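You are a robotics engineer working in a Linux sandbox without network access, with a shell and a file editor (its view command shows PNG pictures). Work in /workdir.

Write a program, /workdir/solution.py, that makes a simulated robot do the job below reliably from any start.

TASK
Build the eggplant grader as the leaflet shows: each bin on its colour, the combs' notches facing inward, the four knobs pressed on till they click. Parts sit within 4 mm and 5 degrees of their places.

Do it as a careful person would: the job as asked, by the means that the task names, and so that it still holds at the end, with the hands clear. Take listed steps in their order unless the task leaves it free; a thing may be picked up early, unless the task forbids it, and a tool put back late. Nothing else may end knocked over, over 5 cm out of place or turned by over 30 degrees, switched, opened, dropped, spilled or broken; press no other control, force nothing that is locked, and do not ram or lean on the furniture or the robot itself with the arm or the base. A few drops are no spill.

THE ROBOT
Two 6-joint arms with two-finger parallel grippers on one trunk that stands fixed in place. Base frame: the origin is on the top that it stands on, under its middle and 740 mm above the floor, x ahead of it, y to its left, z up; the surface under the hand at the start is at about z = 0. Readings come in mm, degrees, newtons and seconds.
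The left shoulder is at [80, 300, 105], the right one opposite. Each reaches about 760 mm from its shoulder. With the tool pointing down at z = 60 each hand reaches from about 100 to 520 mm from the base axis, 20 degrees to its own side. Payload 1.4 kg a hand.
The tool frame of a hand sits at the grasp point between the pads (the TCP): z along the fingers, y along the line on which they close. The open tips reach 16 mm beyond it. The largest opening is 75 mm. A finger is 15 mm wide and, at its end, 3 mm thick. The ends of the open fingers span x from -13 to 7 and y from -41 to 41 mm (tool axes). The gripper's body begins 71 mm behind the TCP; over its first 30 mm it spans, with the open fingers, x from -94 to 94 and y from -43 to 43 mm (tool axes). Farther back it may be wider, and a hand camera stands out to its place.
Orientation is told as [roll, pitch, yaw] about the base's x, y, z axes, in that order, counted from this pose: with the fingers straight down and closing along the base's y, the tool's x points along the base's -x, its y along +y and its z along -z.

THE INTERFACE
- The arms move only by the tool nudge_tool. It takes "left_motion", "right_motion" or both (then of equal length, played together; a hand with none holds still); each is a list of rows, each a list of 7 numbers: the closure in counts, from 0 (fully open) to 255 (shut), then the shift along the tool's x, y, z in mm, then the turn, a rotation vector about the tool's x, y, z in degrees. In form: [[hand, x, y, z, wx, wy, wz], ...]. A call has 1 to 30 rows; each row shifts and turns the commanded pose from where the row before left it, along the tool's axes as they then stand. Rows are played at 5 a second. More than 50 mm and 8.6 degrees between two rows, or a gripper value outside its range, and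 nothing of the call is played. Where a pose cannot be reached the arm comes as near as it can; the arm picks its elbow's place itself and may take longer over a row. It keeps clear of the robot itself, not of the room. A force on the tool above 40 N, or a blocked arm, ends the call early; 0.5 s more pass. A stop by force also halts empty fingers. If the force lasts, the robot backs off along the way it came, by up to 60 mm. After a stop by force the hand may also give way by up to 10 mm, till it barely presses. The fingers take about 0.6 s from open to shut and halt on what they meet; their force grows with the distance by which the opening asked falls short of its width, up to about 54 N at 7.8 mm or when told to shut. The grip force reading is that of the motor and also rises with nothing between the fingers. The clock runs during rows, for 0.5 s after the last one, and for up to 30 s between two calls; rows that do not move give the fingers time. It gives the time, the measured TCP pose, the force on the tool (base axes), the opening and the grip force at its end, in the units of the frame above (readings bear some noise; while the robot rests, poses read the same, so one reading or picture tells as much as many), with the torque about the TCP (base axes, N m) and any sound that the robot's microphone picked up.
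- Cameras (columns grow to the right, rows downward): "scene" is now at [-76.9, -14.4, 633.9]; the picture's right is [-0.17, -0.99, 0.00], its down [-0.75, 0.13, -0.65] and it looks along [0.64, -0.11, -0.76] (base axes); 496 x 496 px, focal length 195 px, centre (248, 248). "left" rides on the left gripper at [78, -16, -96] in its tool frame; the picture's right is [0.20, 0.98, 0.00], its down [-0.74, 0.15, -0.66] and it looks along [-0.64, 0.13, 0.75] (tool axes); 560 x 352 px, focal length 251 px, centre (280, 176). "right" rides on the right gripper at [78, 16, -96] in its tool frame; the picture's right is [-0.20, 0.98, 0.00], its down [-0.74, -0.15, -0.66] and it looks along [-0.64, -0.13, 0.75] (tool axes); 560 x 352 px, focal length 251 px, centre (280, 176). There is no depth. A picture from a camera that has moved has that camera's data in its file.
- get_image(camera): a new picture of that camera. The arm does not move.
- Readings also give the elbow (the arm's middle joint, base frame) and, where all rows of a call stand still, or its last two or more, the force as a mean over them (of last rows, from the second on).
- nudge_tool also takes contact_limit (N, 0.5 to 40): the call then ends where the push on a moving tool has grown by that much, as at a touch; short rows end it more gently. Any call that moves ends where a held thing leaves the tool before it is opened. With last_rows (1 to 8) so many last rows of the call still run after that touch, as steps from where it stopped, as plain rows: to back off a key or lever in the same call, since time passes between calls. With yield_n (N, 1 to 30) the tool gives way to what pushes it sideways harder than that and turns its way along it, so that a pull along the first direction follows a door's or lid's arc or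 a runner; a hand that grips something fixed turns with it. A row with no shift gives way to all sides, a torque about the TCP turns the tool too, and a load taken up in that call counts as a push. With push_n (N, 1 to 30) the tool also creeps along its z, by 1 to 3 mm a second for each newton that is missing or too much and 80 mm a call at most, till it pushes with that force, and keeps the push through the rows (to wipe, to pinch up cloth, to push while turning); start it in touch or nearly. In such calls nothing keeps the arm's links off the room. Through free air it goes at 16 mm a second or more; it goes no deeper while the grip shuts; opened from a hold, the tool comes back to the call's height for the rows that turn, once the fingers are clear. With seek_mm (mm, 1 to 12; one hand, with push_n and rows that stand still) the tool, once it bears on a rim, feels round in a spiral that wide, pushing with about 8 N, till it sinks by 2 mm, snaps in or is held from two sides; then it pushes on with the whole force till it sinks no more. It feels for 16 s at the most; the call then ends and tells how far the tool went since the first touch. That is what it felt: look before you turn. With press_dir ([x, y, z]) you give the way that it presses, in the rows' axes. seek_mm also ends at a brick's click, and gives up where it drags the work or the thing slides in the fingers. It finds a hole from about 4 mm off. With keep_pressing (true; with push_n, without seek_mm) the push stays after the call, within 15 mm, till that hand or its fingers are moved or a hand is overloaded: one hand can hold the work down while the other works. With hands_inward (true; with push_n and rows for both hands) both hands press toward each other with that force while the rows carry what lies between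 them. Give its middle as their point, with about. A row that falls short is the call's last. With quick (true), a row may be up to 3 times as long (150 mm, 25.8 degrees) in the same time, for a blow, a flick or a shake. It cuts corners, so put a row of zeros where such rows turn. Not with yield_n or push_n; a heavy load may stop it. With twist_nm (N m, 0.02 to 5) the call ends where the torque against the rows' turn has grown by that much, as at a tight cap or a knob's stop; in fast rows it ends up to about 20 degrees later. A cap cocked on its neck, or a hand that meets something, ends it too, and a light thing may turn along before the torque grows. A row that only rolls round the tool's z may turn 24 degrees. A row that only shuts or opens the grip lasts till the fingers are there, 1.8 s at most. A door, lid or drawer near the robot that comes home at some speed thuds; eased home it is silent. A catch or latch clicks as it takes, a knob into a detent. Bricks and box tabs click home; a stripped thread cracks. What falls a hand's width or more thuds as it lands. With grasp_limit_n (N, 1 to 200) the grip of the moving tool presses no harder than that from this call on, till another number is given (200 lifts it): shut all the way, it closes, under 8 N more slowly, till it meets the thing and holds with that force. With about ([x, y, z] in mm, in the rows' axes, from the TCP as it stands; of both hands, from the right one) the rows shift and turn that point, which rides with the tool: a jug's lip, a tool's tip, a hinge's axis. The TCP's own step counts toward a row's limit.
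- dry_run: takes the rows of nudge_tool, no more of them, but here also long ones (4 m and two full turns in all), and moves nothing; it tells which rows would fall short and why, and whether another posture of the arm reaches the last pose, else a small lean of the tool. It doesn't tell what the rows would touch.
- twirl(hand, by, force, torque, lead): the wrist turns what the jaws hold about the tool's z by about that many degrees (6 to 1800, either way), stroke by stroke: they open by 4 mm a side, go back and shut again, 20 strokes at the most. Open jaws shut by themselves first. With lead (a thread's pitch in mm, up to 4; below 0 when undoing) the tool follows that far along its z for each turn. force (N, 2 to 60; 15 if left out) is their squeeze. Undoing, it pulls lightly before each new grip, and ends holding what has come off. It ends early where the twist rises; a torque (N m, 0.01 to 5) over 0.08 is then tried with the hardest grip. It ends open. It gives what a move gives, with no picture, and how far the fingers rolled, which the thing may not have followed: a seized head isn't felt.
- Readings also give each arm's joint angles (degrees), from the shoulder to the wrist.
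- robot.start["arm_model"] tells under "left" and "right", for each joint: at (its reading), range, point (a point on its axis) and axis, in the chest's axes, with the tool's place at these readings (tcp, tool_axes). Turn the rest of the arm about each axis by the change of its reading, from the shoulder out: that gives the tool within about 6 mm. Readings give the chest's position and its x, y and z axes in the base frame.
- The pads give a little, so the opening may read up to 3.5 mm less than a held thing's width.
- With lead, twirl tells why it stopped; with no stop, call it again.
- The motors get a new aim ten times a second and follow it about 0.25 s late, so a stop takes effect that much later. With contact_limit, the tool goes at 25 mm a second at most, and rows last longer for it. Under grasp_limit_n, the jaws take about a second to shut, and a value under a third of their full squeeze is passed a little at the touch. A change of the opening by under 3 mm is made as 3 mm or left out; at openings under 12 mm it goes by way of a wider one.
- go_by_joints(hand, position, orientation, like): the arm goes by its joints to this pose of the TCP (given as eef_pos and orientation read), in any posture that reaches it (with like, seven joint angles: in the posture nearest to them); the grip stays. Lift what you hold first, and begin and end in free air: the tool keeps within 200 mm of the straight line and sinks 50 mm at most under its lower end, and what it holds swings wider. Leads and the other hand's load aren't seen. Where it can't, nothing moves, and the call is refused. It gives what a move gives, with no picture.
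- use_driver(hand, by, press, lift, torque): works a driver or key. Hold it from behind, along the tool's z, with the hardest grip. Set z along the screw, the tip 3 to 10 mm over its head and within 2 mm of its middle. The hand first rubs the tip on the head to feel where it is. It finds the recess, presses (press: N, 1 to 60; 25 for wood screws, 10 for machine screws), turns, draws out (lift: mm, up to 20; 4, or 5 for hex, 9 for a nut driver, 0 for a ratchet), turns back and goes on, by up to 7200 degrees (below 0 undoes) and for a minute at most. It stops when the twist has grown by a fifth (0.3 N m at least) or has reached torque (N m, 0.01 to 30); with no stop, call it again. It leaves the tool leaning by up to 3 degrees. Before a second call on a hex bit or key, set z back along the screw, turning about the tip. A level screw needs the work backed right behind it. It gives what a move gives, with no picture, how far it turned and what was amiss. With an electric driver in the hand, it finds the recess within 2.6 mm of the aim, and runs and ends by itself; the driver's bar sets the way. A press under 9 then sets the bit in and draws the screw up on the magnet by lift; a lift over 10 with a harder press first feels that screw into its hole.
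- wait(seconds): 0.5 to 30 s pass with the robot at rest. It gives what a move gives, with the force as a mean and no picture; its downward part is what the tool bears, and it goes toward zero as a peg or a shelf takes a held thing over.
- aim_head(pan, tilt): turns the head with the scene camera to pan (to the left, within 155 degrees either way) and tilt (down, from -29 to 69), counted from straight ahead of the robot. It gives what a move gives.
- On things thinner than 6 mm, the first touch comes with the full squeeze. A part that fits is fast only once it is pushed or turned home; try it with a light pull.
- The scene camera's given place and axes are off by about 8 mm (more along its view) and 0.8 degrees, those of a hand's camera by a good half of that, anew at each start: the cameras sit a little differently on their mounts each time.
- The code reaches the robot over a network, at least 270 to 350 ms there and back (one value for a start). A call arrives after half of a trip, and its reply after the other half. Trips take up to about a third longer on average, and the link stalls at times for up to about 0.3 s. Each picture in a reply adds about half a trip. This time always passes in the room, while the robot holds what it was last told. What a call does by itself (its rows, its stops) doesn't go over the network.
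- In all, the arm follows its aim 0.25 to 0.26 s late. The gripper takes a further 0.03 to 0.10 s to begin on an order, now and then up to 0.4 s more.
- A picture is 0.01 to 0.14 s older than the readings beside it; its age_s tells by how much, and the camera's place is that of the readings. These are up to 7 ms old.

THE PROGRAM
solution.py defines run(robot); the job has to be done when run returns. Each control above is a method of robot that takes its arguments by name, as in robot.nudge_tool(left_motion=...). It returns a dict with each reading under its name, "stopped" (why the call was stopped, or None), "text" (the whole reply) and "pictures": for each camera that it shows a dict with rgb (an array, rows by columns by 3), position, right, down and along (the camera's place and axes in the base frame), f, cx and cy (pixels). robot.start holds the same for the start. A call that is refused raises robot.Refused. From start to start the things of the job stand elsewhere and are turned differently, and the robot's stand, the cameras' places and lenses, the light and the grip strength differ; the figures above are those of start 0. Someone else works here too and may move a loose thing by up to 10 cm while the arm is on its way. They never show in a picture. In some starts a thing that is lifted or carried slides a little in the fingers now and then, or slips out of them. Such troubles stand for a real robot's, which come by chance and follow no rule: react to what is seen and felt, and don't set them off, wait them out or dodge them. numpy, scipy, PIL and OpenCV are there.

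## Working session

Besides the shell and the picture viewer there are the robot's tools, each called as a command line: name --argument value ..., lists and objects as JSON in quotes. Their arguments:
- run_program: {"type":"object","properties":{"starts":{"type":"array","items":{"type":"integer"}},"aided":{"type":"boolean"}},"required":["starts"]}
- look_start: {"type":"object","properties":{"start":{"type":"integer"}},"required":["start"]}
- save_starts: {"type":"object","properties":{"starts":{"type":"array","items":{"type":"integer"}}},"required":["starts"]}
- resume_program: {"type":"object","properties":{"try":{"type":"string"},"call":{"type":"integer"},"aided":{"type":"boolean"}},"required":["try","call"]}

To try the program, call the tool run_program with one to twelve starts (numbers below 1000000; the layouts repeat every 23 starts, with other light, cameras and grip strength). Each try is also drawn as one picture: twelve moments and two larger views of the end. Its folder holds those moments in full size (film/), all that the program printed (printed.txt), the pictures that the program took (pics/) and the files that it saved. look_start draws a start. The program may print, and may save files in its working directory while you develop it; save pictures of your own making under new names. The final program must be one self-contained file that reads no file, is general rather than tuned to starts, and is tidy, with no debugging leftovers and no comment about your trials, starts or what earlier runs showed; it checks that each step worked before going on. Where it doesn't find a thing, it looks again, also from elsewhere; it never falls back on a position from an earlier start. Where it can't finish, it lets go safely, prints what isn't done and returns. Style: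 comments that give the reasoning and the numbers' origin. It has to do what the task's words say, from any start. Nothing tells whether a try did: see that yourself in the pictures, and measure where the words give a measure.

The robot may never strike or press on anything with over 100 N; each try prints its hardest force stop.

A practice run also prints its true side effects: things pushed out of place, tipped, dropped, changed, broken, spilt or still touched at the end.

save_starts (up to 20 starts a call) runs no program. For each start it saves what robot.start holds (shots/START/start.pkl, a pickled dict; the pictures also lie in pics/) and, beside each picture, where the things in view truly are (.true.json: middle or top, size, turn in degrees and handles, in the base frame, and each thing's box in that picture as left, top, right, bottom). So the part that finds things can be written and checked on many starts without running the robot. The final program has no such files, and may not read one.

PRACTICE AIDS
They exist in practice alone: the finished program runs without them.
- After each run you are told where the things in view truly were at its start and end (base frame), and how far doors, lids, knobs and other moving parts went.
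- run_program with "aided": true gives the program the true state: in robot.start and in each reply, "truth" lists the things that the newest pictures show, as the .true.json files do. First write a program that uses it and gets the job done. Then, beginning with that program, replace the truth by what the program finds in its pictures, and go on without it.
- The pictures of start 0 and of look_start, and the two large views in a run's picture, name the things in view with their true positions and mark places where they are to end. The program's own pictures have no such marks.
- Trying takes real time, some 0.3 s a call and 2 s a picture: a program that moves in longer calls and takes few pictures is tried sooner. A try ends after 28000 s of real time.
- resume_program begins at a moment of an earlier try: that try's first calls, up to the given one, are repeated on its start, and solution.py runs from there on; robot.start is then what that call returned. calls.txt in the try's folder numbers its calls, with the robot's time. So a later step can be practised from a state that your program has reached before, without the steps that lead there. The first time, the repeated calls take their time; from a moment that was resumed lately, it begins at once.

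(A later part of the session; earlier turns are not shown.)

```bash
cd /workdir; cat dev/p10_kin.py dev/p20_shapes.py dev/p25_parts.py
```

```text
from collections import namedtuple
from contextlib import contextmanager, suppress
from functools import lru_cache, partial

import numpy as np
import cv2
from scipy.linalg import block_diag
from scipy.ndimage import gaussian_filter1d
from scipy.optimize import linear_sum_assignment
from scipy.sparse.csgraph import dijkstra
from scipy.spatial import ConvexHull
from scipy.spatial.distance import cdist
from scipy.spatial.transform import Rotation

# ---------------------------------------------------------------------------
# Poses (4 x 4 matrices, mm) and the arms' kinematics
# ---------------------------------------------------------------------------

DOWN = np.diag([-1.0, 1.0, -1.0])      # the tool's axes at orientation [0, 0, 0]
UP = np.array([0.0, 0.0, 1.0])
HANDS = ("left", "right")


def rot(axis, degrees):
    """Rotation matrix about "x", "y", "z" or a unit vector."""
    if isinstance(axis, str):
        axis = np.eye(3)["xyz".index(axis)]
    return turn(np.asarray(axis, float) * degrees)


def pose(p=(0, 0, 0), R=None):
    T = np.eye(4)
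    T[:3, 3] = p
    if R is not None:
        T[:3, :3] = R
    return T


def flat(x, y, yaw, z=0.0):
    """Pose of a thing that stands level."""
    return pose((x, y, z), rot("z", yaw))


def inv(T):
    return pose(-T[:3, :3].T @ T[:3, 3], T[:3, :3].T)


def apply(T, points):
    return np.asarray(points, float) @ T[:3, :3].T + T[:3, 3]


def shifted(T, d):
    """T moved by d along the axes of the frame that T is given in."""
    return pose(T[:3, 3] + d, T[:3, :3])


def rotvec(R):
    """Rotation vector in degrees."""
    if np.trace(R) < 2.9:
        return np.degrees(Rotation.from_matrix(R).as_rotvec())
    v = np.array([R[2, 1] - R[1, 2], R[0, 2] - R[2, 0], R[1, 0] - R[0, 1]]) / 2      # far quicker
    return np.degrees(v * (1 + v @ v / 6 + 0.075 * (v @ v) ** 2))


def turn(v):
    """Rotation matrix of a rotation vector in degrees."""
    return cv2.Rodrigues(np.radians(np.array(v, float)))[0]


def twist(v):
    """Pose from a shift (mm) and a rotation vector (degrees)."""
    return pose(v[:3], turn(v[3:6]))


def untwist(T):
    return np.r_[T[:3, 3], rotvec(T[:3, :3])]


def gap(A, B):
    """Distance (mm) and angle (degrees) between two poses."""
    return np.linalg.norm(A[:3, 3] - B[:3, 3]), np.linalg.norm(rotvec(A[:3, :3].T @ B[:3, :3]))


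def blend(A, B, s):
    """The pose a share s of the straight way from A to B."""
    R = A[:3, :3] @ turn(s * rotvec(A[:3, :3].T @ B[:3, :3]))
    return pose(A[:3, 3] + s * (B[:3, 3] - A[:3, 3]), R)


def yaw_of(T):
    return np.degrees(np.arctan2(T[1, 0], T[0, 0]))


def wrap(a, period=360.0):
    return (a + period / 2) % period - period / 2


def unit(v):
    return v / np.maximum(np.linalg.norm(v, axis=-1, keepdims=True), 1e-12)


def tool_pose(p, yaw=0.0, lean=0.0, roll=0.0):
    """Tool at p whose fingers lean forward by lean, forward being the direction yaw."""
    return pose(p, rot("z", yaw) @ rot("y", -lean) @ rot("x", roll) @ DOWN)


# Link lengths and ranges from robot.start["arm_model"].  Joint angles are kept as the right arm
# reads them; the left arm reads joints 1, 5 and 6 mirrored.
ARM_AXIS = {"left": np.array([60.0, 300.0, 0.0]), "right": np.array([60.0, -300.0, 0.0])}
SHOULDER = (20.0, 105.0)               # out from the arm's upright axis, and height
UPPER_ARM = 264.0
FOREARM = np.hypot(245.0, 60.0)
FOREARM_KINK = np.degrees(np.arctan2(60.0, 245.0))
WRIST_DROP = 74.0                      # joint 4 to where joints 5 and 6 cross
WRIST_TO_TCP = np.array([44.0, 0.0, 166.3])
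Q_LOW = np.array([-140.0, -88.0, 2.0, -88.0, 2.0, -118.0])
Q_HIGH = np.array([140.0, 118.0, 175.0, 88.0, 178.0, 118.0])


def read_joints(reading, hand):
    q = np.array(reading[hand + "_joint angles"], float)[[0, 1, 3, 4, 5, 6]]
    if hand == "left":
        q = q * [-1, 1, 1, 1, -1, -1] + [0, 0, 0, 0, 180, 0]
    return q


def _turns(axis, degrees):
    """Rotation matrices about a coordinate axis (0, 1, 2) for an array of angles."""
    a = np.radians(np.asarray(degrees, float))
    R = np.zeros(a.shape + (3, 3))
    i, j = (axis + 1) % 3, (axis + 2) % 3
    R[..., axis, axis] = 1
    R[..., i, i] = R[..., j, j] = np.cos(a)
    R[..., j, i] = np.sin(a)
    R[..., i, j] = -np.sin(a)
    return R


def chain(hand, q):
    """Tool pose, a point on each joint's axis and each axis, for joint angles (..., 6)."""
    q = np.asarray(q, float)
    R1 = _turns(2, q[..., 0])
    R2 = R1 @ _turns(1, q[..., 1])
    R3 = R2 @ _turns(1, q[..., 2] - 90)
    R4 = R3 @ _turns(1, q[..., 3] - 90)
    R5 = R4 @ _turns(0, 90 - q[..., 4])
    R6 = R5 @ _turns(2, -q[..., 5]) @ DOWN
    foot = ARM_AXIS[hand] + 0 * R1[..., 0]
    shoulder = foot + R1 @ np.array([SHOULDER[0], 0, SHOULDER[1]])
    elbow = shoulder + R2[..., 2] * UPPER_ARM
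    wrist = elbow + R3 @ np.array([245.0, 0, 60.0])
    cross = wrist - R4[..., 2] * WRIST_DROP
    T = np.zeros(q.shape[:-1] + (4, 4))
    T[..., :3, :3] = R6
    T[..., :3, 3] = cross + R6 @ WRIST_TO_TCP
    T[..., 3, 3] = 1
    points = np.stack([foot, shoulder, elbow, wrist, cross, cross], -2)
    axes = np.stack([R1[..., 2], R1[..., 1], R1[..., 1], R1[..., 1], -R4[..., 0], -R5[..., 2]], -2)
    return T, points, axes


def fk(hand, q):
    return chain(hand, q)[0]


def ik(hand, T):
    """Joint angles (elbow up) for tool poses (..., 4, 4); NaN where the arm is too short."""
    R = T[..., :3, :3]
    cross = T[..., :3, 3] - R @ WRIST_TO_TCP - ARM_AXIS[hand]
    q1 = np.degrees(np.arctan2(cross[..., 1], cross[..., 0]))
    M = _turns(2, -q1) @ R @ DOWN      # = Ry(pitch) Rx(90 - q5) Rz(-q6)
    q5 = 90 + np.degrees(np.arcsin(np.clip(M[..., 1, 2], -1, 1)))
    pitch = np.arctan2(M[..., 0, 2], M[..., 2, 2])
    q6 = -np.degrees(np.arctan2(M[..., 1, 0], M[..., 1, 1]))
    out = np.hypot(cross[..., 0], cross[..., 1]) + WRIST_DROP * np.sin(pitch) - SHOULDER[0]
    up = cross[..., 2] + WRIST_DROP * np.cos(pitch) - SHOULDER[1]
    span = np.hypot(out, up)
    with np.errstate(invalid="ignore"):
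        bend = np.arccos((span ** 2 - UPPER_ARM ** 2 - FOREARM ** 2) / (2 * UPPER_ARM * FOREARM))
    q2 = np.degrees(np.arctan2(out, up)
                    - np.arctan2(FOREARM * np.sin(bend), UPPER_ARM + FOREARM * np.cos(bend)))
    q3 = np.degrees(bend) + FOREARM_KINK
    q4 = 180 + np.degrees(pitch) - q2 - q3
    return np.stack([q1, q2, q3, q4, q5, q6], -1)


def joint_room(q):
    """Degrees left to the nearest joint stop, or to a stretched elbow; -99 if out of reach."""
    low = np.maximum(Q_LOW, [-140, -50, FOREARM_KINK + 14, -88, 20, -118])
    high = np.minimum(Q_HIGH, [140, 100, 165, 88, 160, 118])
    return np.nan_to_num(np.minimum(q - low, high - q).min(-1), nan=-99.0)


def read_pose(reading, hand):
    R = Rotation.from_euler("xyz", reading[hand + "_orientation"], degrees=True).as_matrix()
    return pose(reading[hand + "_eef_pos"], R @ DOWN)


# ---------------------------------------------------------------------------
# Shapes: convex solids that hide and collide, and edges to find in pictures
# ---------------------------------------------------------------------------

MAX_PLANES = 12
PAINTS = ("table", "wood", "yellow", "orange", "red", "blue", "green", "white", "black",
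          "steel", "brown", "robot")
PAINT = {name: i for i, name in enumerate(PAINTS)}


def hull_planes(corners):
    """Outward planes (n, d; n.x + d <= 0 inside) of a convex solid."""
    planes = ConvexHull(corners).equations
    same = np.abs(planes[:, None] - planes[None]).max(-1) < 1e-5
    return planes[~np.tril(same, -1).any(1)]


def box_corners(x, y, z):
    return np.array([(a, b, c) for a in x for b in y for c in z], float)


def ring(centre, radius, count=10):
    """Points of a level circle."""
    a = np.arange(count) * 2 * np.pi / count
    return np.asarray(centre, float) + radius * np.c_[np.cos(a), np.sin(a), 0 * a]


BALL_CORNERS = np.concatenate([ring((0, 0, np.sin(a)), np.cos(a)) for a in np.radians([-70, -35, 0, 35, 70])])


def dotted(points, spacing):
    """Points along a polyline, no farther apart than spacing."""
    points = np.asarray(points, float)
    pieces = [np.linspace(a, b, int(np.linalg.norm(b - a) / spacing) + 1, endpoint=False)
              for a, b in zip(points, points[1:])]
    return np.concatenate(pieces + [points[-1:]])


class Shape:
    """A rigid part in its own axes."""

    def __init__(self):
        self.corners = []
        self.planes = np.zeros((0, MAX_PLANES, 4))
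        self.paints = []
        self.low, self.high = np.full(3, np.inf), np.full(3, -np.inf)
        self.edges = []          # (from, to)
        self.rims = []           # tops of thin walls, whose far edge stands out: (from, to, wall outward)
        self.rounds = []         # cylinders, whose outline depends on the view: (from, to, radius)
        self.marks = []          # what to search for: (paint, heights above, point on it, point beside it)

    def solid(self, corners, paint):
        corners = np.asarray(corners, float)
        planes = hull_planes(corners)
        self.corners.append(corners)
        self.planes = np.concatenate([self.planes, planes[None, np.arange(MAX_PLANES) % len(planes)]])
        self.paints.append(PAINT[paint])
        self.low, self.high = np.minimum(self.low, corners.min(0)), np.maximum(self.high, corners.max(0))

    def line(self, points, closed=False):
        points = np.asarray(points, float)
        for i in range(len(points) - (not closed)):
            self.edges.append((points[i], points[(i + 1) % len(points)]))

    def rectangle(self, x, y, z):
        self.line([(x[0], y[0], z), (x[1], y[0], z), (x[1], y[1], z), (x[0], y[1], z)], closed=True)

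    def uprights(self, x, y, z):
        for a in x:
            for b in y:
                self.line([(a, b, z[0]), (a, b, z[1])])

    def box(self, x, y, z, paint):
        self.solid(box_corners(x, y, z), paint)

    def block(self, x, y, z, paint):
        """A box with its upper and upright edges."""
        self.box(x, y, z, paint)
        self.rectangle(x, y, z[1])
        self.uprights(x, y, z)

    def post(self, x, y, z, radius, paint):
        """Upright cylinder."""
        self.solid(np.r_[ring((x, y, z[0]), radius), ring((x, y, z[1]), radius)], paint)
        self.rounds.append((np.array([x, y, z[0]], float), np.array([x, y, z[1]], float), radius))

    def mark(self, x, y, heights, paint, margin, count):
        """Mark a rectangle that is long in y by pairs of points, margin inside and outside its sides."""
        inset = min(margin, (x[1] - x[0]) / 2)
        for side in (0, 1):
            out = 2 * side - 1
            for b in np.linspace(y[0], y[1], 2 * count + 1)[1::2]:
                self.marks.append((paint, heights, (x[side] - out * inset, b, 0), (x[side] + out * margin, b, 0)))
            for a in np.linspace(x[0] + inset, x[1] - inset, count // 2 + 2)[1:-1]:
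                self.marks.append((paint, heights, (a, y[side] - out * margin, 0), (a, y[side] + out * margin, 0)))

    def hull(self):
        return box_corners(*zip(self.low, self.high))

    def outline(self, eye):
        """All edges as seen from eye (in the shape's axes), as an array (n, 2, 3)."""
        edges = list(self.edges)
        for a, b, wall in np.array(self.rims, float):
            edges.append(np.array([a, b]) - wall * (np.dot(eye - a, wall) > 0))
        for a, b, radius in self.rounds:
            axis = unit(b - a)
            to_eye = eye - a - axis * np.dot(eye - a, axis)
            c = min(radius / max(np.linalg.norm(to_eye), 1e-6), 1.0)
            to_eye = unit(to_eye)
            for side in (-1, 1):
                off = radius * (c * to_eye + side * np.sqrt(1 - c * c) * np.cross(axis, to_eye))
                edges.append((a + off, b + off))
        return np.array(edges).reshape(-1, 2, 3)

    def distance(self, points, enough):
        """How far points are from the shape at least; beyond enough, just from its bounding box."""
        far = np.linalg.norm(np.maximum(np.maximum(self.low - points, points - self.high), 0), axis=-1)
        near = far < enough
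        if near.any():
            planes = self.planes.reshape(-1, 4).astype(np.float32)
            heights = points[near].astype(np.float32) @ planes[:, :3].T + planes[:, 3]
            exact = heights.reshape(len(heights), -1, MAX_PLANES).max(2).min(1)
            far[near] = np.where(far[near] > 0, np.maximum(far[near], exact), exact)
        return far


def cast(bodies, rays):
    """First hit of rays from the origin on bodies [(shape, pose)].

    Gives the ray parameter, the paint, the face's normal and the body's number (-1: none).
    """
    depth = np.full(len(rays), np.inf)
    paint = np.zeros(len(rays), int)
    normal = np.zeros((len(rays), 3))
    owner = np.full(len(rays), -1)
    directions = unit(rays)

    def aimed_at(corners, among):
        towards = unit(corners.mean(0))
        cone = (unit(corners) @ towards).min()
        return among[directions[among] @ towards >= cone] if cone > 0 else among

    for number, (shape, T) in enumerate(bodies):
        around = aimed_at(apply(T, shape.hull()), np.arange(len(rays)))
        for corners, planes, colour in zip(shape.corners, shape.planes, shape.paints) if len(around) else ():
            near = aimed_at(apply(T, corners), around)
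            if not len(near):
                continue
            n = planes[:, :3] @ T[:3, :3].T
            slope = n @ rays[near].T
            t = (n @ T[:3, 3] - planes[:, 3])[:, None] / np.where(np.abs(slope) < 1e-9, 1e-9, slope)
            entries = np.where(slope < 0, t, -np.inf)
            enter = entries.max(0)
            hit = (enter < np.where(slope >= 0, t, np.inf).min(0)) & (enter > 0) & (enter < depth[near])
            rows = near[hit]
            depth[rows], paint[rows], owner[rows] = enter[hit], colour, number
            normal[rows] = n[entries[:, hit].argmax(0)]
    return depth, paint, normal, owner


def behind_balls(points, balls):
    """Which points are hidden from the origin by balls (rows of x, y, z, radius)."""
    reach = np.linalg.norm(points, axis=1, keepdims=True)
    along = np.clip(points / reach @ balls[:, :3].T, 0, reach)
    apart = (balls[:, :3] ** 2).sum(1) - 2 * along * (points / reach @ balls[:, :3].T) + along ** 2
    return (apart < balls[:, 3] ** 2).any(1)


# ---------------------------------------------------------------------------
# The robot's body and the parts.  Sizes in mm, measured in close pictures.
# ---------------------------------------------------------------------------

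FULL_OPENING = 75.0
TIP = 16.0                   # the fingers end this far beyond the TCP


@lru_cache(maxsize=200)
def gripper_shape(opening):
    """Two fins, straight on the camera's side (+x), and the body."""
    shape = Shape()
    for side in (-1, 1):
        def at(x, out, z):
            return np.array([x, side * (opening / 2 + out), z])

        tip_in, tip_out, tip_back = at(6.1, -0.3, 14.5), at(6.1, 2.6, 14.5), at(-5.4, -0.3, 14.5)
        knee_in, knee_out, knee_back = at(6.2, 1.25, -12.2), at(6.2, 7.3, -12.2), at(-32.2, 1.25, -12.2)
        root_in, root_out, root_back = at(6.4, 3.45, -50), at(6.4, 22.8, -50), at(-94, 3.45, -50)
        shape.solid([tip_in, tip_out, tip_back, knee_in, knee_out, knee_back], "robot")
        shape.solid([knee_in, knee_out, knee_back, root_in, root_out, root_back, at(-94, 3, -42)], "robot")
        shape.box((-94, 7), (root_in[1], root_out[1] + side), (-75, -50), "robot")
        shape.line([root_in, knee_in, tip_in, tip_out, knee_out, 0.1 * knee_out + 0.9 * root_out])
        shape.line([tip_in, tip_back, knee_back])
    shape.box((-94, 12), (-45, 45), (-100, -60), "robot")
    return shape


@lru_cache(maxsize=200)
def hand_balls(hand, opening):
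    """Balls (x, y, z, radius; tool axes) that cover the hand.  Points on the fingers come last."""
    side = 1 if hand == "right" else -1
    balls = [(88, 16 * side, -108, 27), (55, 12 * side, -112, 14), (30, 9 * side, -112, 14),
             (5, 6 * side, -112, 14), (-44, 0, -112, 36), (-44, 0, -148, 36), (-84, 0, -102, 22)]
    balls += [(x, y, -75, 26) for x in (-76, -44, -12) for y in (-24, 24)]
    balls += [(x, k * (opening / 2 + out), -60, 15) for x, out in ((-5, 12), (-40, 8), (-80, 2)) for k in (-1, 1)]
    # The fin's edges as (x, outward from the pad, z): closely dotted where it goes between parts
    lower = [(7, 7.5, -12), (6.5, 2.8, TIP), (-6, 2, TIP), (-32, 3, -12), (-15, 6, -12)]
    inner = [(7, 1, -12), (6.5, 0, TIP), (-6, 0, TIP), (-32, 1, -12)]
    upper = [(7, 12, -22), (7, 23, -50), (-40, 13, -42), (-94, 6, -40), (-60, 4, -28), (-40, 3, -18)]
    fin = np.r_[dotted(lower, 5), dotted(inner, 6), dotted(upper, 14)]
    for k in (-1, 1):
        balls += [(x, k * (opening / 2 + out), z, 0) for x, out, z in fin]
    return np.array(balls, float)


LINK_BALLS = 18              # how many balls link_balls gives; the first 7 reach up to the elbow


def link_balls(points, axes):
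    """Balls (..., n, 4) that cover an arm's links, from the foot outward, given its chain."""
    foot, shoulder, elbow, wrist, cross = np.moveaxis(points, -2, 0)[:5]
    bulge = np.cross(unit(wrist - elbow), axes[..., 2, :])      # the forearm is cranked to this side
    motor = -axes[..., 4, :]           # the motor of joint 5 stands out along its axis
    balls = [(foot + 35 * UP, 48), (foot + 100 * UP, 52)]
    balls += [(shoulder + s * (elbow - shoulder), r) for s, r in ((0.2, 38), (0.4, 36), (0.6, 38), (0.8, 44), (1, 52))]
    balls += [(elbow + s * (wrist - elbow) + h * bulge, r) for s, h, r in
              ((0.08, 45, 54), (0.25, 48, 50), (0.4, 38, 38), (0.55, 28, 36), (0.7, 19, 36), (0.85, 10, 40), (1, 0, 44))]
    balls += [((cross + wrist) / 2, 38), (cross, 38), (cross + 68 * motor, 42), ((cross + wrist) / 2 + 50 * motor, 38)]
    return np.stack([np.concatenate([p, np.full_like(p[..., :1], r)], -1) for p, r in balls], -2)


def stand_shape():
    """The head's pole, which leans back, and the plates that the arms stand on."""
    shape = Shape()
    shape.box((-35, 65), (-50, 50), (0, 30), "robot")
    shape.solid(np.r_[box_corners((-20, 45), (-32, 32), [30]), box_corners((-200, -130), (-32, 32), [450])], "robot")
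    for x, y, _ in ARM_AXIS.values():
        shape.box((x - 40, x + 40), (y - 104, y + 104), (0, 10), "robot")
    return shape


# The base's own axes: x from the yellow end to the blue end, y away from the labels.
# Every part has 1 mm of play to each side in its place.
BOARD = 12.0                 # top of the board
RIB_HEIGHT = 5.0             # of the ribs around the bins
RAIL_TOP = 32.0
CELLS = {"yellow": -91.05, "orange": -30.35, "red": 30.35, "blue": 91.05}
SLOT = 139.2                 # x of each comb's middle


def base_shape():
    shape = Shape()
    shape.block((-163, 163), (-114, 114), (0, BOARD), "wood")
    shape.rectangle((-163, 163), (-114, 114), 0)
    shape.mark((-163, 163), (-114, 114), (6,), "wood", 7, 4)
    for colour, x in CELLS.items():
        for half, y in ((24.1, (-68.3, 68.3)), (27.1, (-110.1, -86.1))):
            shape.box((x - half, x + half), y, (BOARD, BOARD + 0.2), colour)
            shape.rectangle((x - half, x + half), y, BOARD + 0.2)
        shape.mark((x - 24, x + 24), (-110, 68), (BOARD,), colour, 9, 2)
    for x in (-60.7, 0, 60.7):
        shape.box((x - 1.5, x + 1.5), (-75.3, 75.3), (BOARD, BOARD + RIB_HEIGHT), "wood")
    for side in (-1, 1):
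        shape.box((-122, 122), (side * 76.3, side * 82.3), (BOARD, BOARD + RIB_HEIGHT), "wood")
        x = side * SLOT
        for k in (-1, 1):
            shape.block((x + k * 9.3, x + k * 15.0), (-80, 80), (BOARD, RAIL_TOP), "wood")
            shape.block((x - 11.4, x + 11.4), (k * 105.3, k * 112), (BOARD, RAIL_TOP), "wood")
    return shape


BIN_HEIGHT = 40.0
BIN_RIM = (27.8, 75.3)       # half sizes at the rim and at the foot
BIN_FOOT = (25.5, 72.5)


def bin_shape(colour):
    shape = Shape()
    levels = [(*BIN_RIM, BIN_HEIGHT), (*BIN_FOOT, 0)]
    shape.box((-BIN_FOOT[0], BIN_FOOT[0]), (-BIN_FOOT[1], BIN_FOOT[1]), (0, 4), colour)
    for side in (-1, 1):
        walls = [(inward, end) for inward in (0, 1.3) for end in (-1, 1)]
        shape.solid([(side * (x - t), k * (y - 2), z) for x, y, z in levels for t, k in walls], colour)
        shape.solid([(k * (x - 2), side * (y - t), z) for x, y, z in levels for t, k in walls], colour)
        for x, y, z in levels:         # the corners are rounded
            wall = 1.3 * side * (z > 0)
            shape.rims.append(((side * x, 6 - y, z), (side * x, y - 6, z), (wall, 0, 0)))
            shape.rims.append(((6 - x, side * y, z), (x - 6, side * y, z), (0, wall, 0)))
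    shape.mark((-27, 27), (-74, 74), (4, 20, 36), colour, 7, 4)
    return shape


# A comb's own axes: y along it, x to the side on which its pockets are open.
COMB_TOP = {"green": 105.2, "white": 80.6}
POCKETS = {"green": (-46.1, -15.4, 15.4, 46.1), "white": (-76.0, -25.2, 25.2, 76.0)}
POCKET_DEPTH = 12.4
POCKET_BACK = -4.75
PIN = 94.4                   # y of the pins, and of the keeper bar's holes
PIN_LENGTH = 23.0


def comb_shape(colour):
    shape = Shape()
    top, floor = COMB_TOP[colour], COMB_TOP[colour] - POCKET_DEPTH
    shape.box((-8, 8), (-104, 104), (0, floor), colour)
    shape.box((-8, POCKET_BACK), (-104, 104), (floor, top), colour)
    shape.line([(8, -104, top), (-8, -104, top), (-8, 104, top), (8, 104, top)])
    shape.uprights((-8, 8), (-104, 104), (0, top))
    shape.rectangle((-8, 8), (-104, 104), 0)
    cuts = [-104] + [y + k * 6.5 for y in POCKETS[colour] for k in (-1, 1)] + [104]
    for a, b in zip(cuts[::2], cuts[1::2]):
        shape.box((POCKET_BACK, 8), (a, b), (floor, top), colour)
        shape.line([(8, a, top), (8, b, top)])
    for a, b in zip(cuts[1::2], cuts[2::2]):
        shape.line([(8, a, top), (POCKET_BACK, a, top), (POCKET_BACK, b, top), (8, b, top),
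                    (8, b, floor), (8, a, floor)], closed=True)
    for y in (-PIN, PIN):
        shape.post(0, y, (top, top + PIN_LENGTH), 2.7, "steel")
    # The white comb's sides can be as grey as the table; only its top stands out.
    shape.mark((-8, 8), (-104, 104), (top - 2,) if colour == "white" else (top - 40, top - 3), colour, 6, 4)
    if colour == "green":
        shape.marks += [(colour, (12, top - 3), (0, k * 96, 0), (0, k * 112, 0)) for k in (-1, 1, -1, 1)]
    return shape


HOLDER_FLOOR = 8.0


def holder_shape():
    shape = Shape()
    shape.block((-50, 50), (-90, 90), (0, HOLDER_FLOOR), "brown")
    for side in (-1, 1):
        for x in ((-46, -36.5), (-17.5, 17.5), (36.5, 46)):
            shape.box(x, (side * 62, side * 76), (HOLDER_FLOOR, 22), "brown")
    shape.mark((-50, 50), (-90, 90), (HOLDER_FLOOR,), "black", 6, 2)
    return shape


ROD_HALF = 143.0             # a rod lies along its own y
ROD_RADIUS = 5.0
RACK_SLOTS = (-46.2, -15.4, 15.4, 46.2)
RACK_HEIGHT = 18.0           # of the rods' axes


def rod_shape():
    shape = Shape()
    ends = [ring((0, 0, y), ROD_RADIUS)[:, [0, 2, 1]] for y in (-ROD_HALF, ROD_HALF)]
    shape.solid(np.concatenate(ends), "steel")
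    shape.rounds.append((np.array([0, -ROD_HALF, 0]), np.array([0, ROD_HALF, 0]), ROD_RADIUS))
    for end in ends:
        shape.line(end, closed=True)
    shape.mark((-5, 5), (-ROD_HALF, ROD_HALF), (0,), "steel", 7, 4)
    return shape


def rack_shape():
    shape = Shape()
    shape.box((-12, 12), (-80, 80), (0, 4), "brown")
    cuts = [-60] + [x + k * 6.5 for x in RACK_SLOTS for k in (-1, 1)] + [60]
    for y in ((-94, -80), (80, 94)):
        shape.box((-60, 60), y, (0, RACK_HEIGHT - ROD_RADIUS), "brown")
        for x in zip(cuts[::2], cuts[1::2]):
            shape.box(x, y, (RACK_HEIGHT - ROD_RADIUS, 23), "brown")
    return shape


KEEPER_HEIGHT = 13.8


def keeper_shape():
    shape = Shape()
    shape.block((-8, 8), (-104, 104), (0, KEEPER_HEIGHT), "black")
    shape.rectangle((-8, 8), (-104, 104), 0)
    for y in (-PIN, PIN):              # a hole looks like a darker disc
        shape.solid(np.r_[ring((0, y, KEEPER_HEIGHT), 3.55), ring((0, y, KEEPER_HEIGHT + 0.1), 3.55)], "robot")
        shape.line(ring((0, y, KEEPER_HEIGHT), 3.55), closed=True)
    shape.mark((-8, 8), (-104, 104), (4, 11), "black", 6, 4)
    return shape


KNOB_RADIUS = 9.35
KNOB_HEIGHT = 18.0
KNOB_SHOULDER = 15.8         # where its chamfer begins


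def knob_shape():
    shape = Shape()
    shape.post(0, 0, (0, KNOB_SHOULDER), KNOB_RADIUS, "red")
    shape.solid(np.r_[ring((0, 0, KNOB_SHOULDER), KNOB_RADIUS), ring((0, 0, KNOB_HEIGHT), 7)], "red")
    for z in (0, KNOB_SHOULDER):
        shape.line(ring((0, 0, z), 1.02 * KNOB_RADIUS, 12), closed=True)
    shape.marks = [("red", (5, 13), 3 * p, 16 * p) for p in ring((0, 0, 0), 1, 8)]
    return shape


def leaflet_shape():
    """A sheet of 420 x 300 on a wedge of 60 degrees; the origin is the middle of its lower edge."""
    def at(y, up):
        return np.array([0.5 * up, y, 0.866 * up])

    shape = Shape()
    shape.solid([p for y in (-210, 210) for p in (at(y, 0), at(y, 300), (150, y, 0))], "white")
    shape.line([at(-210, 120), at(-210, 0), at(210, 0), at(210, 120)])
    pairs = [(at(y, 12), (-12, y, 0)) for y in np.linspace(-190, 190, 6)]
    pairs += [(at(k * 196, up), at(k * 224, up)) for up in (12, 25) for k in (-1, 1)]
    # Its eight drawings tell it from the foot of a wall.
    pairs += [(at(y, up + 55), at(y, up)) for y in (-152, -50, 50, 152) for up in (55, 183)]
    shape.marks = [("white", (0,), *pair) for pair in pairs]
    return shape
```

```bash
cd /workdir; cat dev/p30_vision.py dev/p40_belief.py
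```

```text
# ---------------------------------------------------------------------------
# Pictures: colours, edges, and fitting shapes to them
# ---------------------------------------------------------------------------

# A colour is told by log(R/G) and log(B/G) against the grey of the room.  Light and shade change
# how far out it lies there, but hardly its direction.
# paint: (direction in degrees, its spread, least and greatest distance from grey)
HUES = {"wood": (-60, 11, 0.22, 0.75), "yellow": (-82, 8, 0.65, 9), "orange": (-51, 9, 0.68, 9),
        "red": (-8, 15, 0.45, 9), "blue": (130, 22, 0.3, 9), "green": (-146, 20, 0.3, 9),
        "brown": (-50, 25, 0.1, 0.6)}
GREY_REACH = 0.2             # greys lie within this distance of the room's grey
POINT_NOISE = 0.5            # pixels: scatter of a point on an edge
EDGE_NOISE = 0.2             # pixels: error that all points of an edge share
CREASE_NOISE = 0.6           # the same for an edge within one paint, which a chamfer or a glint shifts
UNSEEN_MARK = 0.2            # a hidden mark scores more than one that is seen to be missing


def ramp(x, low, high):
    return np.clip((x - low) / (high - low), 0.0, 1.0)


class Picture:
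    """A picture with its camera."""

    def __init__(self, data):
        self.rgb = np.asarray(data["rgb"], np.float32)
        self.height, self.width = self.rgb.shape[:2]
        self.f = data["f"]
        self.centre = np.array([data["cx"], data["cy"]]) - 0.5      # pixel middles are at halves
        axes = np.array([data["right"], data["down"], data["along"]]).T
        self.camera = pose(data["position"], Rotation.from_matrix(axes).as_matrix())
        pixels = self.rgb[::3, ::3].reshape(-1, 3)
        level = pixels.max(1)
        greys = pixels[(np.ptp(pixels, axis=1) < 0.22 * level) & (level > 70) & (level < 235)]
        grey = np.median(greys if len(greys) > 200 else pixels, axis=0)
        self.balance = grey[1] / grey
        self.grey = grey[1]

    def project(self, points):
        """Pixels of points given in the camera's axes."""
        return self.centre + self.f * points[..., :2] / np.maximum(points[..., 2:], 1e-3)

    def rays(self, pixels):
        pixels = np.asarray(pixels, float)
        return np.concatenate([(pixels - self.centre) / self.f, np.ones_like(pixels[..., :1])], -1)

    def silhouette(self, corners):
        """Polygon that a convex solid covers; corners behind the camera are drawn in front of it."""
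        pixels = self.project(np.maximum(corners, [-np.inf, -np.inf, 8]))
        return cv2.convexHull(np.round(pixels).astype(np.int32))

    def inside(self, pixels, border=2):
        return ((pixels >= border) & (pixels <= [self.width - 1 - border, self.height - 1 - border])).all(-1)

    def colours(self, pixels):
        flat_pixels = pixels.reshape(len(pixels), -1, 2).astype(np.float32)
        values = cv2.remap(self.rgb, flat_pixels[..., 0], flat_pixels[..., 1], cv2.INTER_CUBIC,
                           borderMode=cv2.BORDER_REPLICATE)
        return np.maximum(values, 0).reshape(pixels.shape[:-1] + (3,))

    def like(self, paint, colours=None):
        """How well colours (default: all pixels) fit a paint, from 0 to 1."""
        c = (self.rgb if colours is None else colours) * self.balance + 4.0
        a, b = np.log(c[..., 0] / c[..., 1]), np.log(c[..., 2] / c[..., 1])
        strength = np.hypot(a, b)
        if paint in HUES:
            hue, spread, least, most = HUES[paint]
            off = wrap(np.degrees(np.arctan2(b, a)) - hue) / spread
            return (np.exp(-0.5 * off ** 4) * ramp(strength, 0.7 * least, 1.1 * least)
                    * ramp(strength, 1.3 * most, 0.95 * most))
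        fit = ramp(strength, 1.7 * GREY_REACH, 0.8 * GREY_REACH)
        light = c[..., 1] / self.grey
        if paint in ("black", "robot"):
            return fit * ramp(light, 0.95, 0.65)
        return fit * ramp(light, 0.25, 0.45)

    def standing_out(self, paint):
        """A map that is higher by about 1 on that paint than on the table beside it."""
        if paint in HUES:
            return self.like(paint)
        # Things are lighter or darker than the table by a factor of e ** 0.4 or more.
        light = np.log(self.rgb.mean(2) + 8) / 0.4
        colourful = np.max([self.like(hue) for hue in HUES if hue != "brown"], 0)
        return (-light if paint == "black" else light) - 1.5 * colourful


class Outline:
    """The points on the edges of bodies that a camera should see."""

    SPACING = 5.0                # pixels between points along an edge

    def __init__(self, picture, bodies, wanted, balls):
        """bodies: [(shape, pose in the camera)]; wanted: their numbers; balls: what else hides."""
        self.picture = picture
        self._sample(bodies, wanted)
        self._keep(~behind_balls(self.points, balls))
        self._drop_hidden(bodies)
        _, edge, counts = np.unique(self.body * 1000 + self.edge, return_inverse=True, return_counts=True)
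        self.fellows = counts[edge]
        # Shading shifts all points of an edge alike, so a long edge is worth less than their sum.
        shared = np.where(self.sides[0] == self.sides[1], CREASE_NOISE, EDGE_NOISE)
        self.variance = POINT_NOISE ** 2 + self.fellows * shared ** 2

    def _keep(self, rows):
        for name in ("body", "edge", "local", "points", "pixels", "across"):
            setattr(self, name, getattr(self, name)[rows])

    def _sample(self, bodies, wanted):
        pic, columns = self.picture, []
        for number in wanted:
            shape, T = bodies[number]
            edges = shape.outline(inv(T)[:3, 3])
            ends = apply(T, edges)
            # Steps that look equally long from where each edge is nearest
            nearest = np.maximum(ends[..., 2].min(1), 0.5 * ends[..., 2].mean(1)).clip(40)
            length = np.linalg.norm(ends[:, 1] - ends[:, 0], axis=1) * pic.f / nearest
            on_screen = np.linalg.norm(np.diff(pic.project(ends), axis=1)[:, 0], axis=1)
            counts = np.maximum(np.minimum(length, on_screen) / self.SPACING, 1).astype(int)
            edge = np.repeat(np.arange(len(edges)), counts)
            share = (np.arange(len(edge)) - np.repeat(np.cumsum(counts) - counts, counts) + 0.5) / counts[edge]
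            step = edges[edge, 1] - edges[edge, 0]
            local = edges[edge, 0] + share[:, None] * step
            columns.append((np.full(len(edge), number), edge, local, apply(T, local),
                            apply(T, local + 0.1 * unit(step))))
        self.body, self.edge, self.local, self.points, ahead = map(np.concatenate, zip(*columns))
        self.pixels = pic.project(self.points)
        along = unit(pic.project(ahead) - self.pixels)
        self.across = np.c_[-along[:, 1], along[:, 0]]
        self._keep((self.points[:, 2] > 20) & pic.inside(self.pixels, 4))

    def _drop_hidden(self, bodies):
        """Keep points in plain view where the paint, the face or the depth changes across the edge."""
        n = len(self.pixels)
        offsets = np.array([0.0, -1.2, 1.2, -4.0, 4.0])
        rays = self.picture.rays(self.pixels + offsets[:, None, None] * self.across)
        depth, paint, normal, owner = (v.reshape((5, n) + v.shape[1:]) for v in cast(bodies, rays.reshape(-1, 3)))
        z = self.points[:, 2]
        in_view = depth[0] > z - 1.5 - 0.004 * z
        # Something else in front and close by may lie a little off where it is believed to be.
        in_view &= ~((owner[1:] != self.body) & (depth[1:] < z - 15)).any(0)
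        with np.errstate(invalid="ignore"):
            changes = ((paint[1] != paint[2]) | ((normal[1] * normal[2]).sum(1) < 0.85)
                       | (np.abs(depth[1] - depth[2]) > 25))
        rows = in_view & changes & ((owner[1] == self.body) | (owner[2] == self.body))
        self.sides = paint[1:3, rows]
        self._keep(rows)

    def offsets(self, poses):
        """How far across its edge each point has moved with the bodies at these poses (pixels)."""
        T = np.asarray(poses)[self.body]
        points = np.einsum("nij,nj->ni", T[:, :3, :3], self.local) + T[:, :3, 3]
        return ((self.picture.project(points) - self.pixels) * self.across).sum(1)

    def information(self, rows, frame):
        """What those points tell about a common shift (mm) and turn (degrees) in frame's axes."""
        p, across = self.points[rows], self.across[rows]
        slope = np.c_[across, -(across * p[:, :2]).sum(1) / p[:, 2]] * self.picture.f / p[:, 2:]
        slope = slope @ frame[:3, :3]
        J = np.c_[slope, np.radians(np.cross(apply(inv(frame), p), slope))]
        return J.T @ (J / self.variance[rows, None])


class Matches(Outline):
    """Those points, each with the picture's edges that it may be."""

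    CHOICES = 3

    def search(self, reach):
        """Find the steps in colour across each point, and rate them by the colours on both sides."""
        pic, n = self.picture, len(self.pixels)
        self.found = np.zeros((n, self.CHOICES))
        self.quality = np.zeros((n, self.CHOICES))
        if n == 0:
            return
        s = np.arange(-reach - 4, reach + 4.01, 0.5)
        along = np.c_[self.across[:, 1], -self.across[:, 0]]
        grid = (self.pixels[:, None, None] + s[None, :, None, None] * self.across[:, None, None]
                + np.array([-1.6, -0.8, 0, 0.8, 1.6])[None, None, :, None] * along[:, None, None])
        profile = pic.colours(grid).mean(2)
        slope = np.linalg.norm(gaussian_filter1d(profile, 1.5, axis=1, order=1), axis=2) * 2
        smooth = gaussian_filter1d(profile, 1.2, axis=1)
        side = [np.roll(smooth, 4, 1), np.roll(smooth, -4, 1)]        # 2 px before and beyond
        fits = np.ones((2, 2) + slope.shape)                          # [paint's side, colour's side]
        for k in range(2):
            for number in np.unique(self.sides[k]):
                rows = self.sides[k] == number
                for j in range(2):
                    fits[k, j, rows] = pic.like(PAINTS[number], side[j][rows])
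        # What is believed to be table may be any other thing in the room.
        floor = np.where(self.sides == PAINT["table"], 0.3, 0.05)[..., None]
        rating = np.maximum(fits[0, 0], floor[0]) * np.maximum(fits[1, 1], floor[1])
        vivid = np.isin(self.sides, [PAINT[p] for p in HUES if p != "brown"])
        differ = self.sides[0] != self.sides[1]
        for k in range(2):
            rows = differ & vivid[k]
            rating[rows] *= 1 - 0.9 * fits[k, 1 - k, rows]
        dark = np.isin(self.sides, [PAINT["black"], PAINT["robot"]])
        rising = np.sign(side[1].sum(2) - side[0].sum(2))
        rating[rising * (dark[0].astype(int) - dark[1])[:, None] < 0] *= 0.1
        contrast = slope / (smooth.mean(2) + 40)
        rating *= ramp(contrast, 0.012, 0.1)
        left, right = np.roll(slope, 1, 1), np.roll(slope, -1, 1)
        peak = (slope > left) & (slope >= right) & (np.abs(s) <= reach) & pic.inside(grid[:, :, 2])
        place = s + 0.25 * (right - left) / np.maximum(2 * slope - left - right, 1e-6)
        rating = np.where(peak, rating, 0)
        best = np.argsort(-rating, axis=1)[:, :self.CHOICES]
        self.quality = np.take_along_axis(rating, best, 1)
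        self.found = np.take_along_axis(np.where(peak, place, 0), best, 1)

    def assign(self, offsets, blur):
        """The likeliest offset of each point, and how sure it is that it has found its edge."""
        odds = self.quality * np.exp(-0.5 * ((self.found - offsets[:, None]) / blur[:, None]) ** 2)
        total = odds.sum(1)
        return (odds * self.found).sum(1) / np.maximum(total, 1e-12), total / (total + 0.08)


class Fit:
    """Parameters w, of unit spread about 0 beforehand, that lay bodies on the edges in a picture.

    place(w) gives the poses of all shapes in the camera; wanted are the numbers of those that count.
    Each point first takes any edge within blur pixels, or its own uncertainty; then ever nearer ones.
    """

    FINAL_BLUR = 0.8

    def __init__(self, picture, shapes, wanted, balls, place, w, blur):
        size = len(w)
        for count in range(4):
            matches = Matches(picture, list(zip(shapes, place(w))), wanted, balls)
            J = jacobian(lambda v: matches.offsets(place(v)), w)
            leeway = 1 + 2.5 * np.linalg.norm(J, axis=1)
            blur = min(blur, leeway.max(initial=1))
            fine = blur < 1.5
            matches.search(int(2 * blur) + 2)
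            for _ in range(4):
                now = matches.offsets(place(w))
                aim, sure = matches.assign(now, np.minimum(blur, leeway))
                weight = sure / np.maximum(matches.variance, (0.6 * np.minimum(blur, leeway)) ** 2)
                H = J.T @ (J * weight[:, None]) + np.eye(size)
                w = w + np.linalg.solve(H, J.T @ (weight * (aim - now)) - w)
                blur = max(0.75 * blur, self.FINAL_BLUR)
            if fine and count:
                break
        self.w, self.cov, self.matches = w, np.linalg.inv(H), matches
        self.sure = matches.assign(matches.offsets(place(w)), np.ones(len(J)))[1]

    def support(self, bodies):
        """How many points of these bodies were in view, and what share of their edges was found.

        Short edges count nearly as much as long ones: only they show a slide along the long ones.
        """
        rows = np.isin(self.matches.body, bodies)
        weight = self.matches.fellows[rows] ** -0.6
        return int(rows.sum()), float(weight @ self.sure[rows] / max(weight.sum(), 1e-9))


def jacobian(function, x, step=1e-3):
    y = function(x)
    return np.array([(function(x + step * e) - y) / step for e in np.eye(len(x))]).T.reshape(len(y), len(x))


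def search(picture, camera, marks, hidden, area, grain, period):
    """The likeliest level poses (score, x, y, yaw) of a thing with these marks, best first.

    The picture is laid on level planes at the marks' heights.  Where all heights of a mark show its
    paint, there is the thing's footprint, from whichever side it is seen.  hidden(paint, height)
    masks pixels that tell nothing; area is ((x from, to), (y from, to)); period is that of its yaw.
    """
    points = np.array([mark[2:] for mark in marks], float)[..., :2]
    radius = np.linalg.norm(points, axis=2).max()
    pad = int(radius / grain) + 2
    xs, ys = (np.arange(a - pad * grain, b + (pad + 1) * grain, grain) for a, b in area)
    plane = np.stack(np.meshgrid(xs, ys, 0.0, indexing="ij"), -1)[:, :, 0]
    standing_out = lru_cache(picture.standing_out)

    @lru_cache
    def footprint(paint, heights):
        values = np.where(hidden(paint, min(heights)), np.nan, standing_out(paint)).astype(np.float32)
        layers = []
        for z in heights:
            seen = apply(inv(camera), plane + z * UP)
            pixels = np.where(seen[..., 2:] > 30, picture.project(seen), -9).astype(np.float32)
            layers.append(cv2.remap(values, pixels[..., 0], pixels[..., 1], cv2.INTER_LINEAR, borderValue=np.nan))
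        return np.fmin.reduce(layers)

    maps = [[footprint(paint, tuple(round(p[2] + z) for z in heights)) for p in pair] for paint, heights, *pair in marks]
    size = len(xs) - 2 * pad, len(ys) - 2 * pad
    best, best_yaw = np.full(size, -1.0, np.float32), np.zeros(size)
    for yaw in np.linspace(0, period, int(np.radians(period) * radius / (1.4 * grain)) + 1, endpoint=False):
        steps = np.round(points @ rot("z", yaw)[:2, :2].T / grain).astype(int) + pad
        score = np.zeros(size, np.float32)
        for layers, pair in zip(maps, steps):
            on, beside = (layer[i:i + size[0], j:j + size[1]] for layer, (i, j) in zip(layers, pair))
            contrast = np.clip(on - beside, -0.3, 1)
            score += np.where(np.isnan(contrast), UNSEEN_MARK, contrast)
        best_yaw[score > best] = yaw
        best = np.maximum(best, score)
    best /= len(marks)
    peaks = []
    for _ in range(5):
        i, j = np.unravel_index(best.argmax(), size)
        peaks.append((float(best[i, j]), xs[i + pad], ys[j + pad], best_yaw[i, j]))
        cv2.circle(best, (int(j), int(i)), int(14 / grain), -1.0, -1)
    return peaks


def best_guess(picture, marks, place, size, random):
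    """Parameters w, of unit spread, for which the pose place(w) lays marks on their paint.

    Coarser than a Fit but not misled by the wrong edges: it draws ever closer around the best draws.
    """
    points = np.array([[point + np.mean(heights) * UP for point in pair] for _, heights, *pair in marks])
    paints = np.array([mark[0] for mark in marks])
    maps = {paint: cv2.GaussianBlur(picture.standing_out(paint).astype(np.float32), (0, 0), 2) for paint in set(paints)}

    def pixels(w):
        return picture.project(apply(place(w), points)).ravel()

    mean, width = np.zeros(size), 1.3 * np.eye(size)
    for _ in range(5):
        steps = random.normal(size=(1500, size)) @ width.T
        at = (pixels(mean) + steps @ jacobian(pixels, mean).T).reshape(len(steps), -1, 2, 2).astype(np.float32)
        score = -0.05 * ((mean + steps) ** 2).sum(1)
        for paint, values in maps.items():
            on, beside = (cv2.remap(values, *np.moveaxis(at[:, paints == paint, k], -1, 0), cv2.INTER_LINEAR,
                                    borderValue=np.nan) for k in (0, 1))
            score += np.nan_to_num(np.clip(on - beside, -0.3, 1), nan=UNSEEN_MARK).sum(1)
        best = steps[np.argsort(-score)[:40]]
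        mean, width = mean + best.mean(0), np.linalg.cholesky(np.cov(best.T) + 1e-3 * np.eye(size))
    return mean


# ---------------------------------------------------------------------------
# What is believed: one Kalman filter over the arms' errors and the things' poses
# ---------------------------------------------------------------------------

class Belief:
    """Mean x and covariance P.  Functions of x come with the entries that they use."""

    def __init__(self):
        self.x, self.P = np.zeros(0), np.zeros((0, 0))

    def add(self, spread):
        block = len(self.x) + np.arange(len(spread))
        self.x = np.r_[self.x, np.zeros(len(spread))]
        self.P = block_diag(self.P, np.diag(np.square(spread)))
        return block

    def loosen(self, block, spread):
        self.P[block, block] += np.square(spread)

    def fade(self, block, keep, spread):
        """Forget all but a share of what is known beyond the block's usual spread."""
        self.x[block] *= keep
        self.P[block] *= keep
        self.P[:, block] *= keep
        self.loosen(block, np.sqrt(1 - keep ** 2) * np.asarray(spread))

    def slopes(self, function, used):
        def of_used(values):
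            x = self.x.copy()
            x[used] = values
            return function(x)

        A = np.zeros((len(function(self.x)), len(self.x)))
        A[:, used] = jacobian(of_used, self.x[used])
        return A

    def covariance(self, function, used):
        A = self.slopes(function, used)
        return A @ self.P @ A.T

    def directions(self, function, used):
        """Columns D such that x + D w, with w of unit spread, covers all that function can tell."""
        A = self.slopes(function, used)
        values, vectors = np.linalg.eigh(A @ self.P @ A.T)
        return self.P @ A.T @ vectors[:, values > 1e-5] / np.sqrt(values[values > 1e-5])

    def take(self, D, w, cov):
        self.x = self.x + D @ w
        self.P = self.P - D @ (np.eye(len(w)) - cov) @ D.T

    def require(self, function, used):
        """Learn that function(x) is 0, give or take 1."""
        D = self.directions(function, used)
        w = np.zeros(D.shape[1])
        for _ in range(3):
            J = jacobian(lambda v: function(self.x + D @ v), w)
            H = J.T @ J + np.eye(len(w))
            w = w - np.linalg.solve(H, J.T @ function(self.x + D @ w) + w)
        self.take(D, w, np.linalg.inv(H))


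def spread(across, up, tilt, yaw):
    """Spreads of a pose (mm, degrees) for a parent whose z is up."""
    return np.array([across, across, up, tilt, tilt, yaw], float)


def difference(A, B):
    """Shift and turn from pose B to pose A, along the axes that both are given in."""
    return np.r_[A[:3, 3] - B[:3, 3], rotvec(A[:3, :3] @ B[:3, :3].T)]


class Thing:
    """Something whose pose is believed relative to its parent: a thing, a hand, or the table (None)."""

    def __init__(self, belief, name, shape, grain=4.0, period=180.0):
        self.belief, self.name, self.shape = belief, name, shape
        self.grain, self.period = grain, period      # step of a search for it; its yaw's period
        self.block = belief.add(np.zeros(6))
        self.parent = self.anchor = None
        self.give = np.zeros(6)                      # how far it may move at a light touch
        self.seen = False                            # whether the newest picture showed it there
        self.missed = False                          # whether a picture showed that it is not there
        self.confirmed = False                       # whether a hand's camera has shown it there

    def found(self):
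        return self.anchor is not None and (not isinstance(self.parent, Thing) or self.parent.found())

    def relative(self, x=None):
        v = (self.belief.x if x is None else x)[self.block]
        return pose(self.anchor[:3, 3] + v[:3], turn(v[3:]) @ self.anchor[:3, :3])

    def pose(self, x=None):
        return self.parent.pose(x) @ self.relative(x) if self.parent else self.relative(x)

    def used(self):
        return np.r_[self.block, self.parent.used()] if self.parent else self.block

    def put(self, parent, T, unsure):
        self.parent, self.anchor = parent, T
        self.belief.fade(self.block, 0.0, unsure)

    def attach(self, parent, turned=np.eye(4)):
        """Change the parent (and the own axes, for ones that look alike), keeping what is known."""
        def relative(x):
            return (inv(parent.pose(x)) if parent else np.eye(4)) @ self.pose(x) @ turned

        belief, anchor = self.belief, relative(self.belief.x)
        F = np.eye(len(belief.x))
        F[self.block] = belief.slopes(lambda x: difference(relative(x), anchor), uses(self, parent))
        belief.P = F @ belief.P @ F.T
        belief.x[self.block] = 0
        self.parent, self.anchor = parent, anchor

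    def loosen(self, unsure):
        self.belief.loosen(self.block, unsure)

    def rests_at(self, height):
        """Learn that it stands level on its parent."""
        def off(x):
            T = self.relative(x)
            return np.r_[(T[2, 3] - height) / 0.15, T[:2, 2] / np.radians(0.1)]

        self.belief.require(off, self.block)


def uses(*owners):
    return np.unique(np.concatenate([owner.used() for owner in owners if owner]))


class Head:
    """The scene camera."""

    name = "scene"

    def __init__(self, belief, start):
        self.belief = belief
        self.picture = Picture(start["pictures"]["scene"])
        self.mount = belief.add([6, 6, 9, 0.8, 0.8, 0.8])          # as the interface tells
        self.play = belief.add(np.zeros(6))
        self.trunk = belief.add([6, 6, 0, 0, 0, 2.5])              # the arms' frame is a little off the head's

    def note_picture(self, picture):
        self.picture = picture

    def camera(self, x=None):
        x = self.belief.x if x is None else x
        return twist(x[self.trunk]) @ self.picture.camera @ twist(x[self.mount] + x[self.play])

    def used(self):
        return np.r_[self.mount, self.play, self.trunk]

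    def shake(self, share=1.0):
        self.belief.fade(self.play, 0.0, share * np.array([1, 1, 1, 0.2, 0.2, 0.2]))
```

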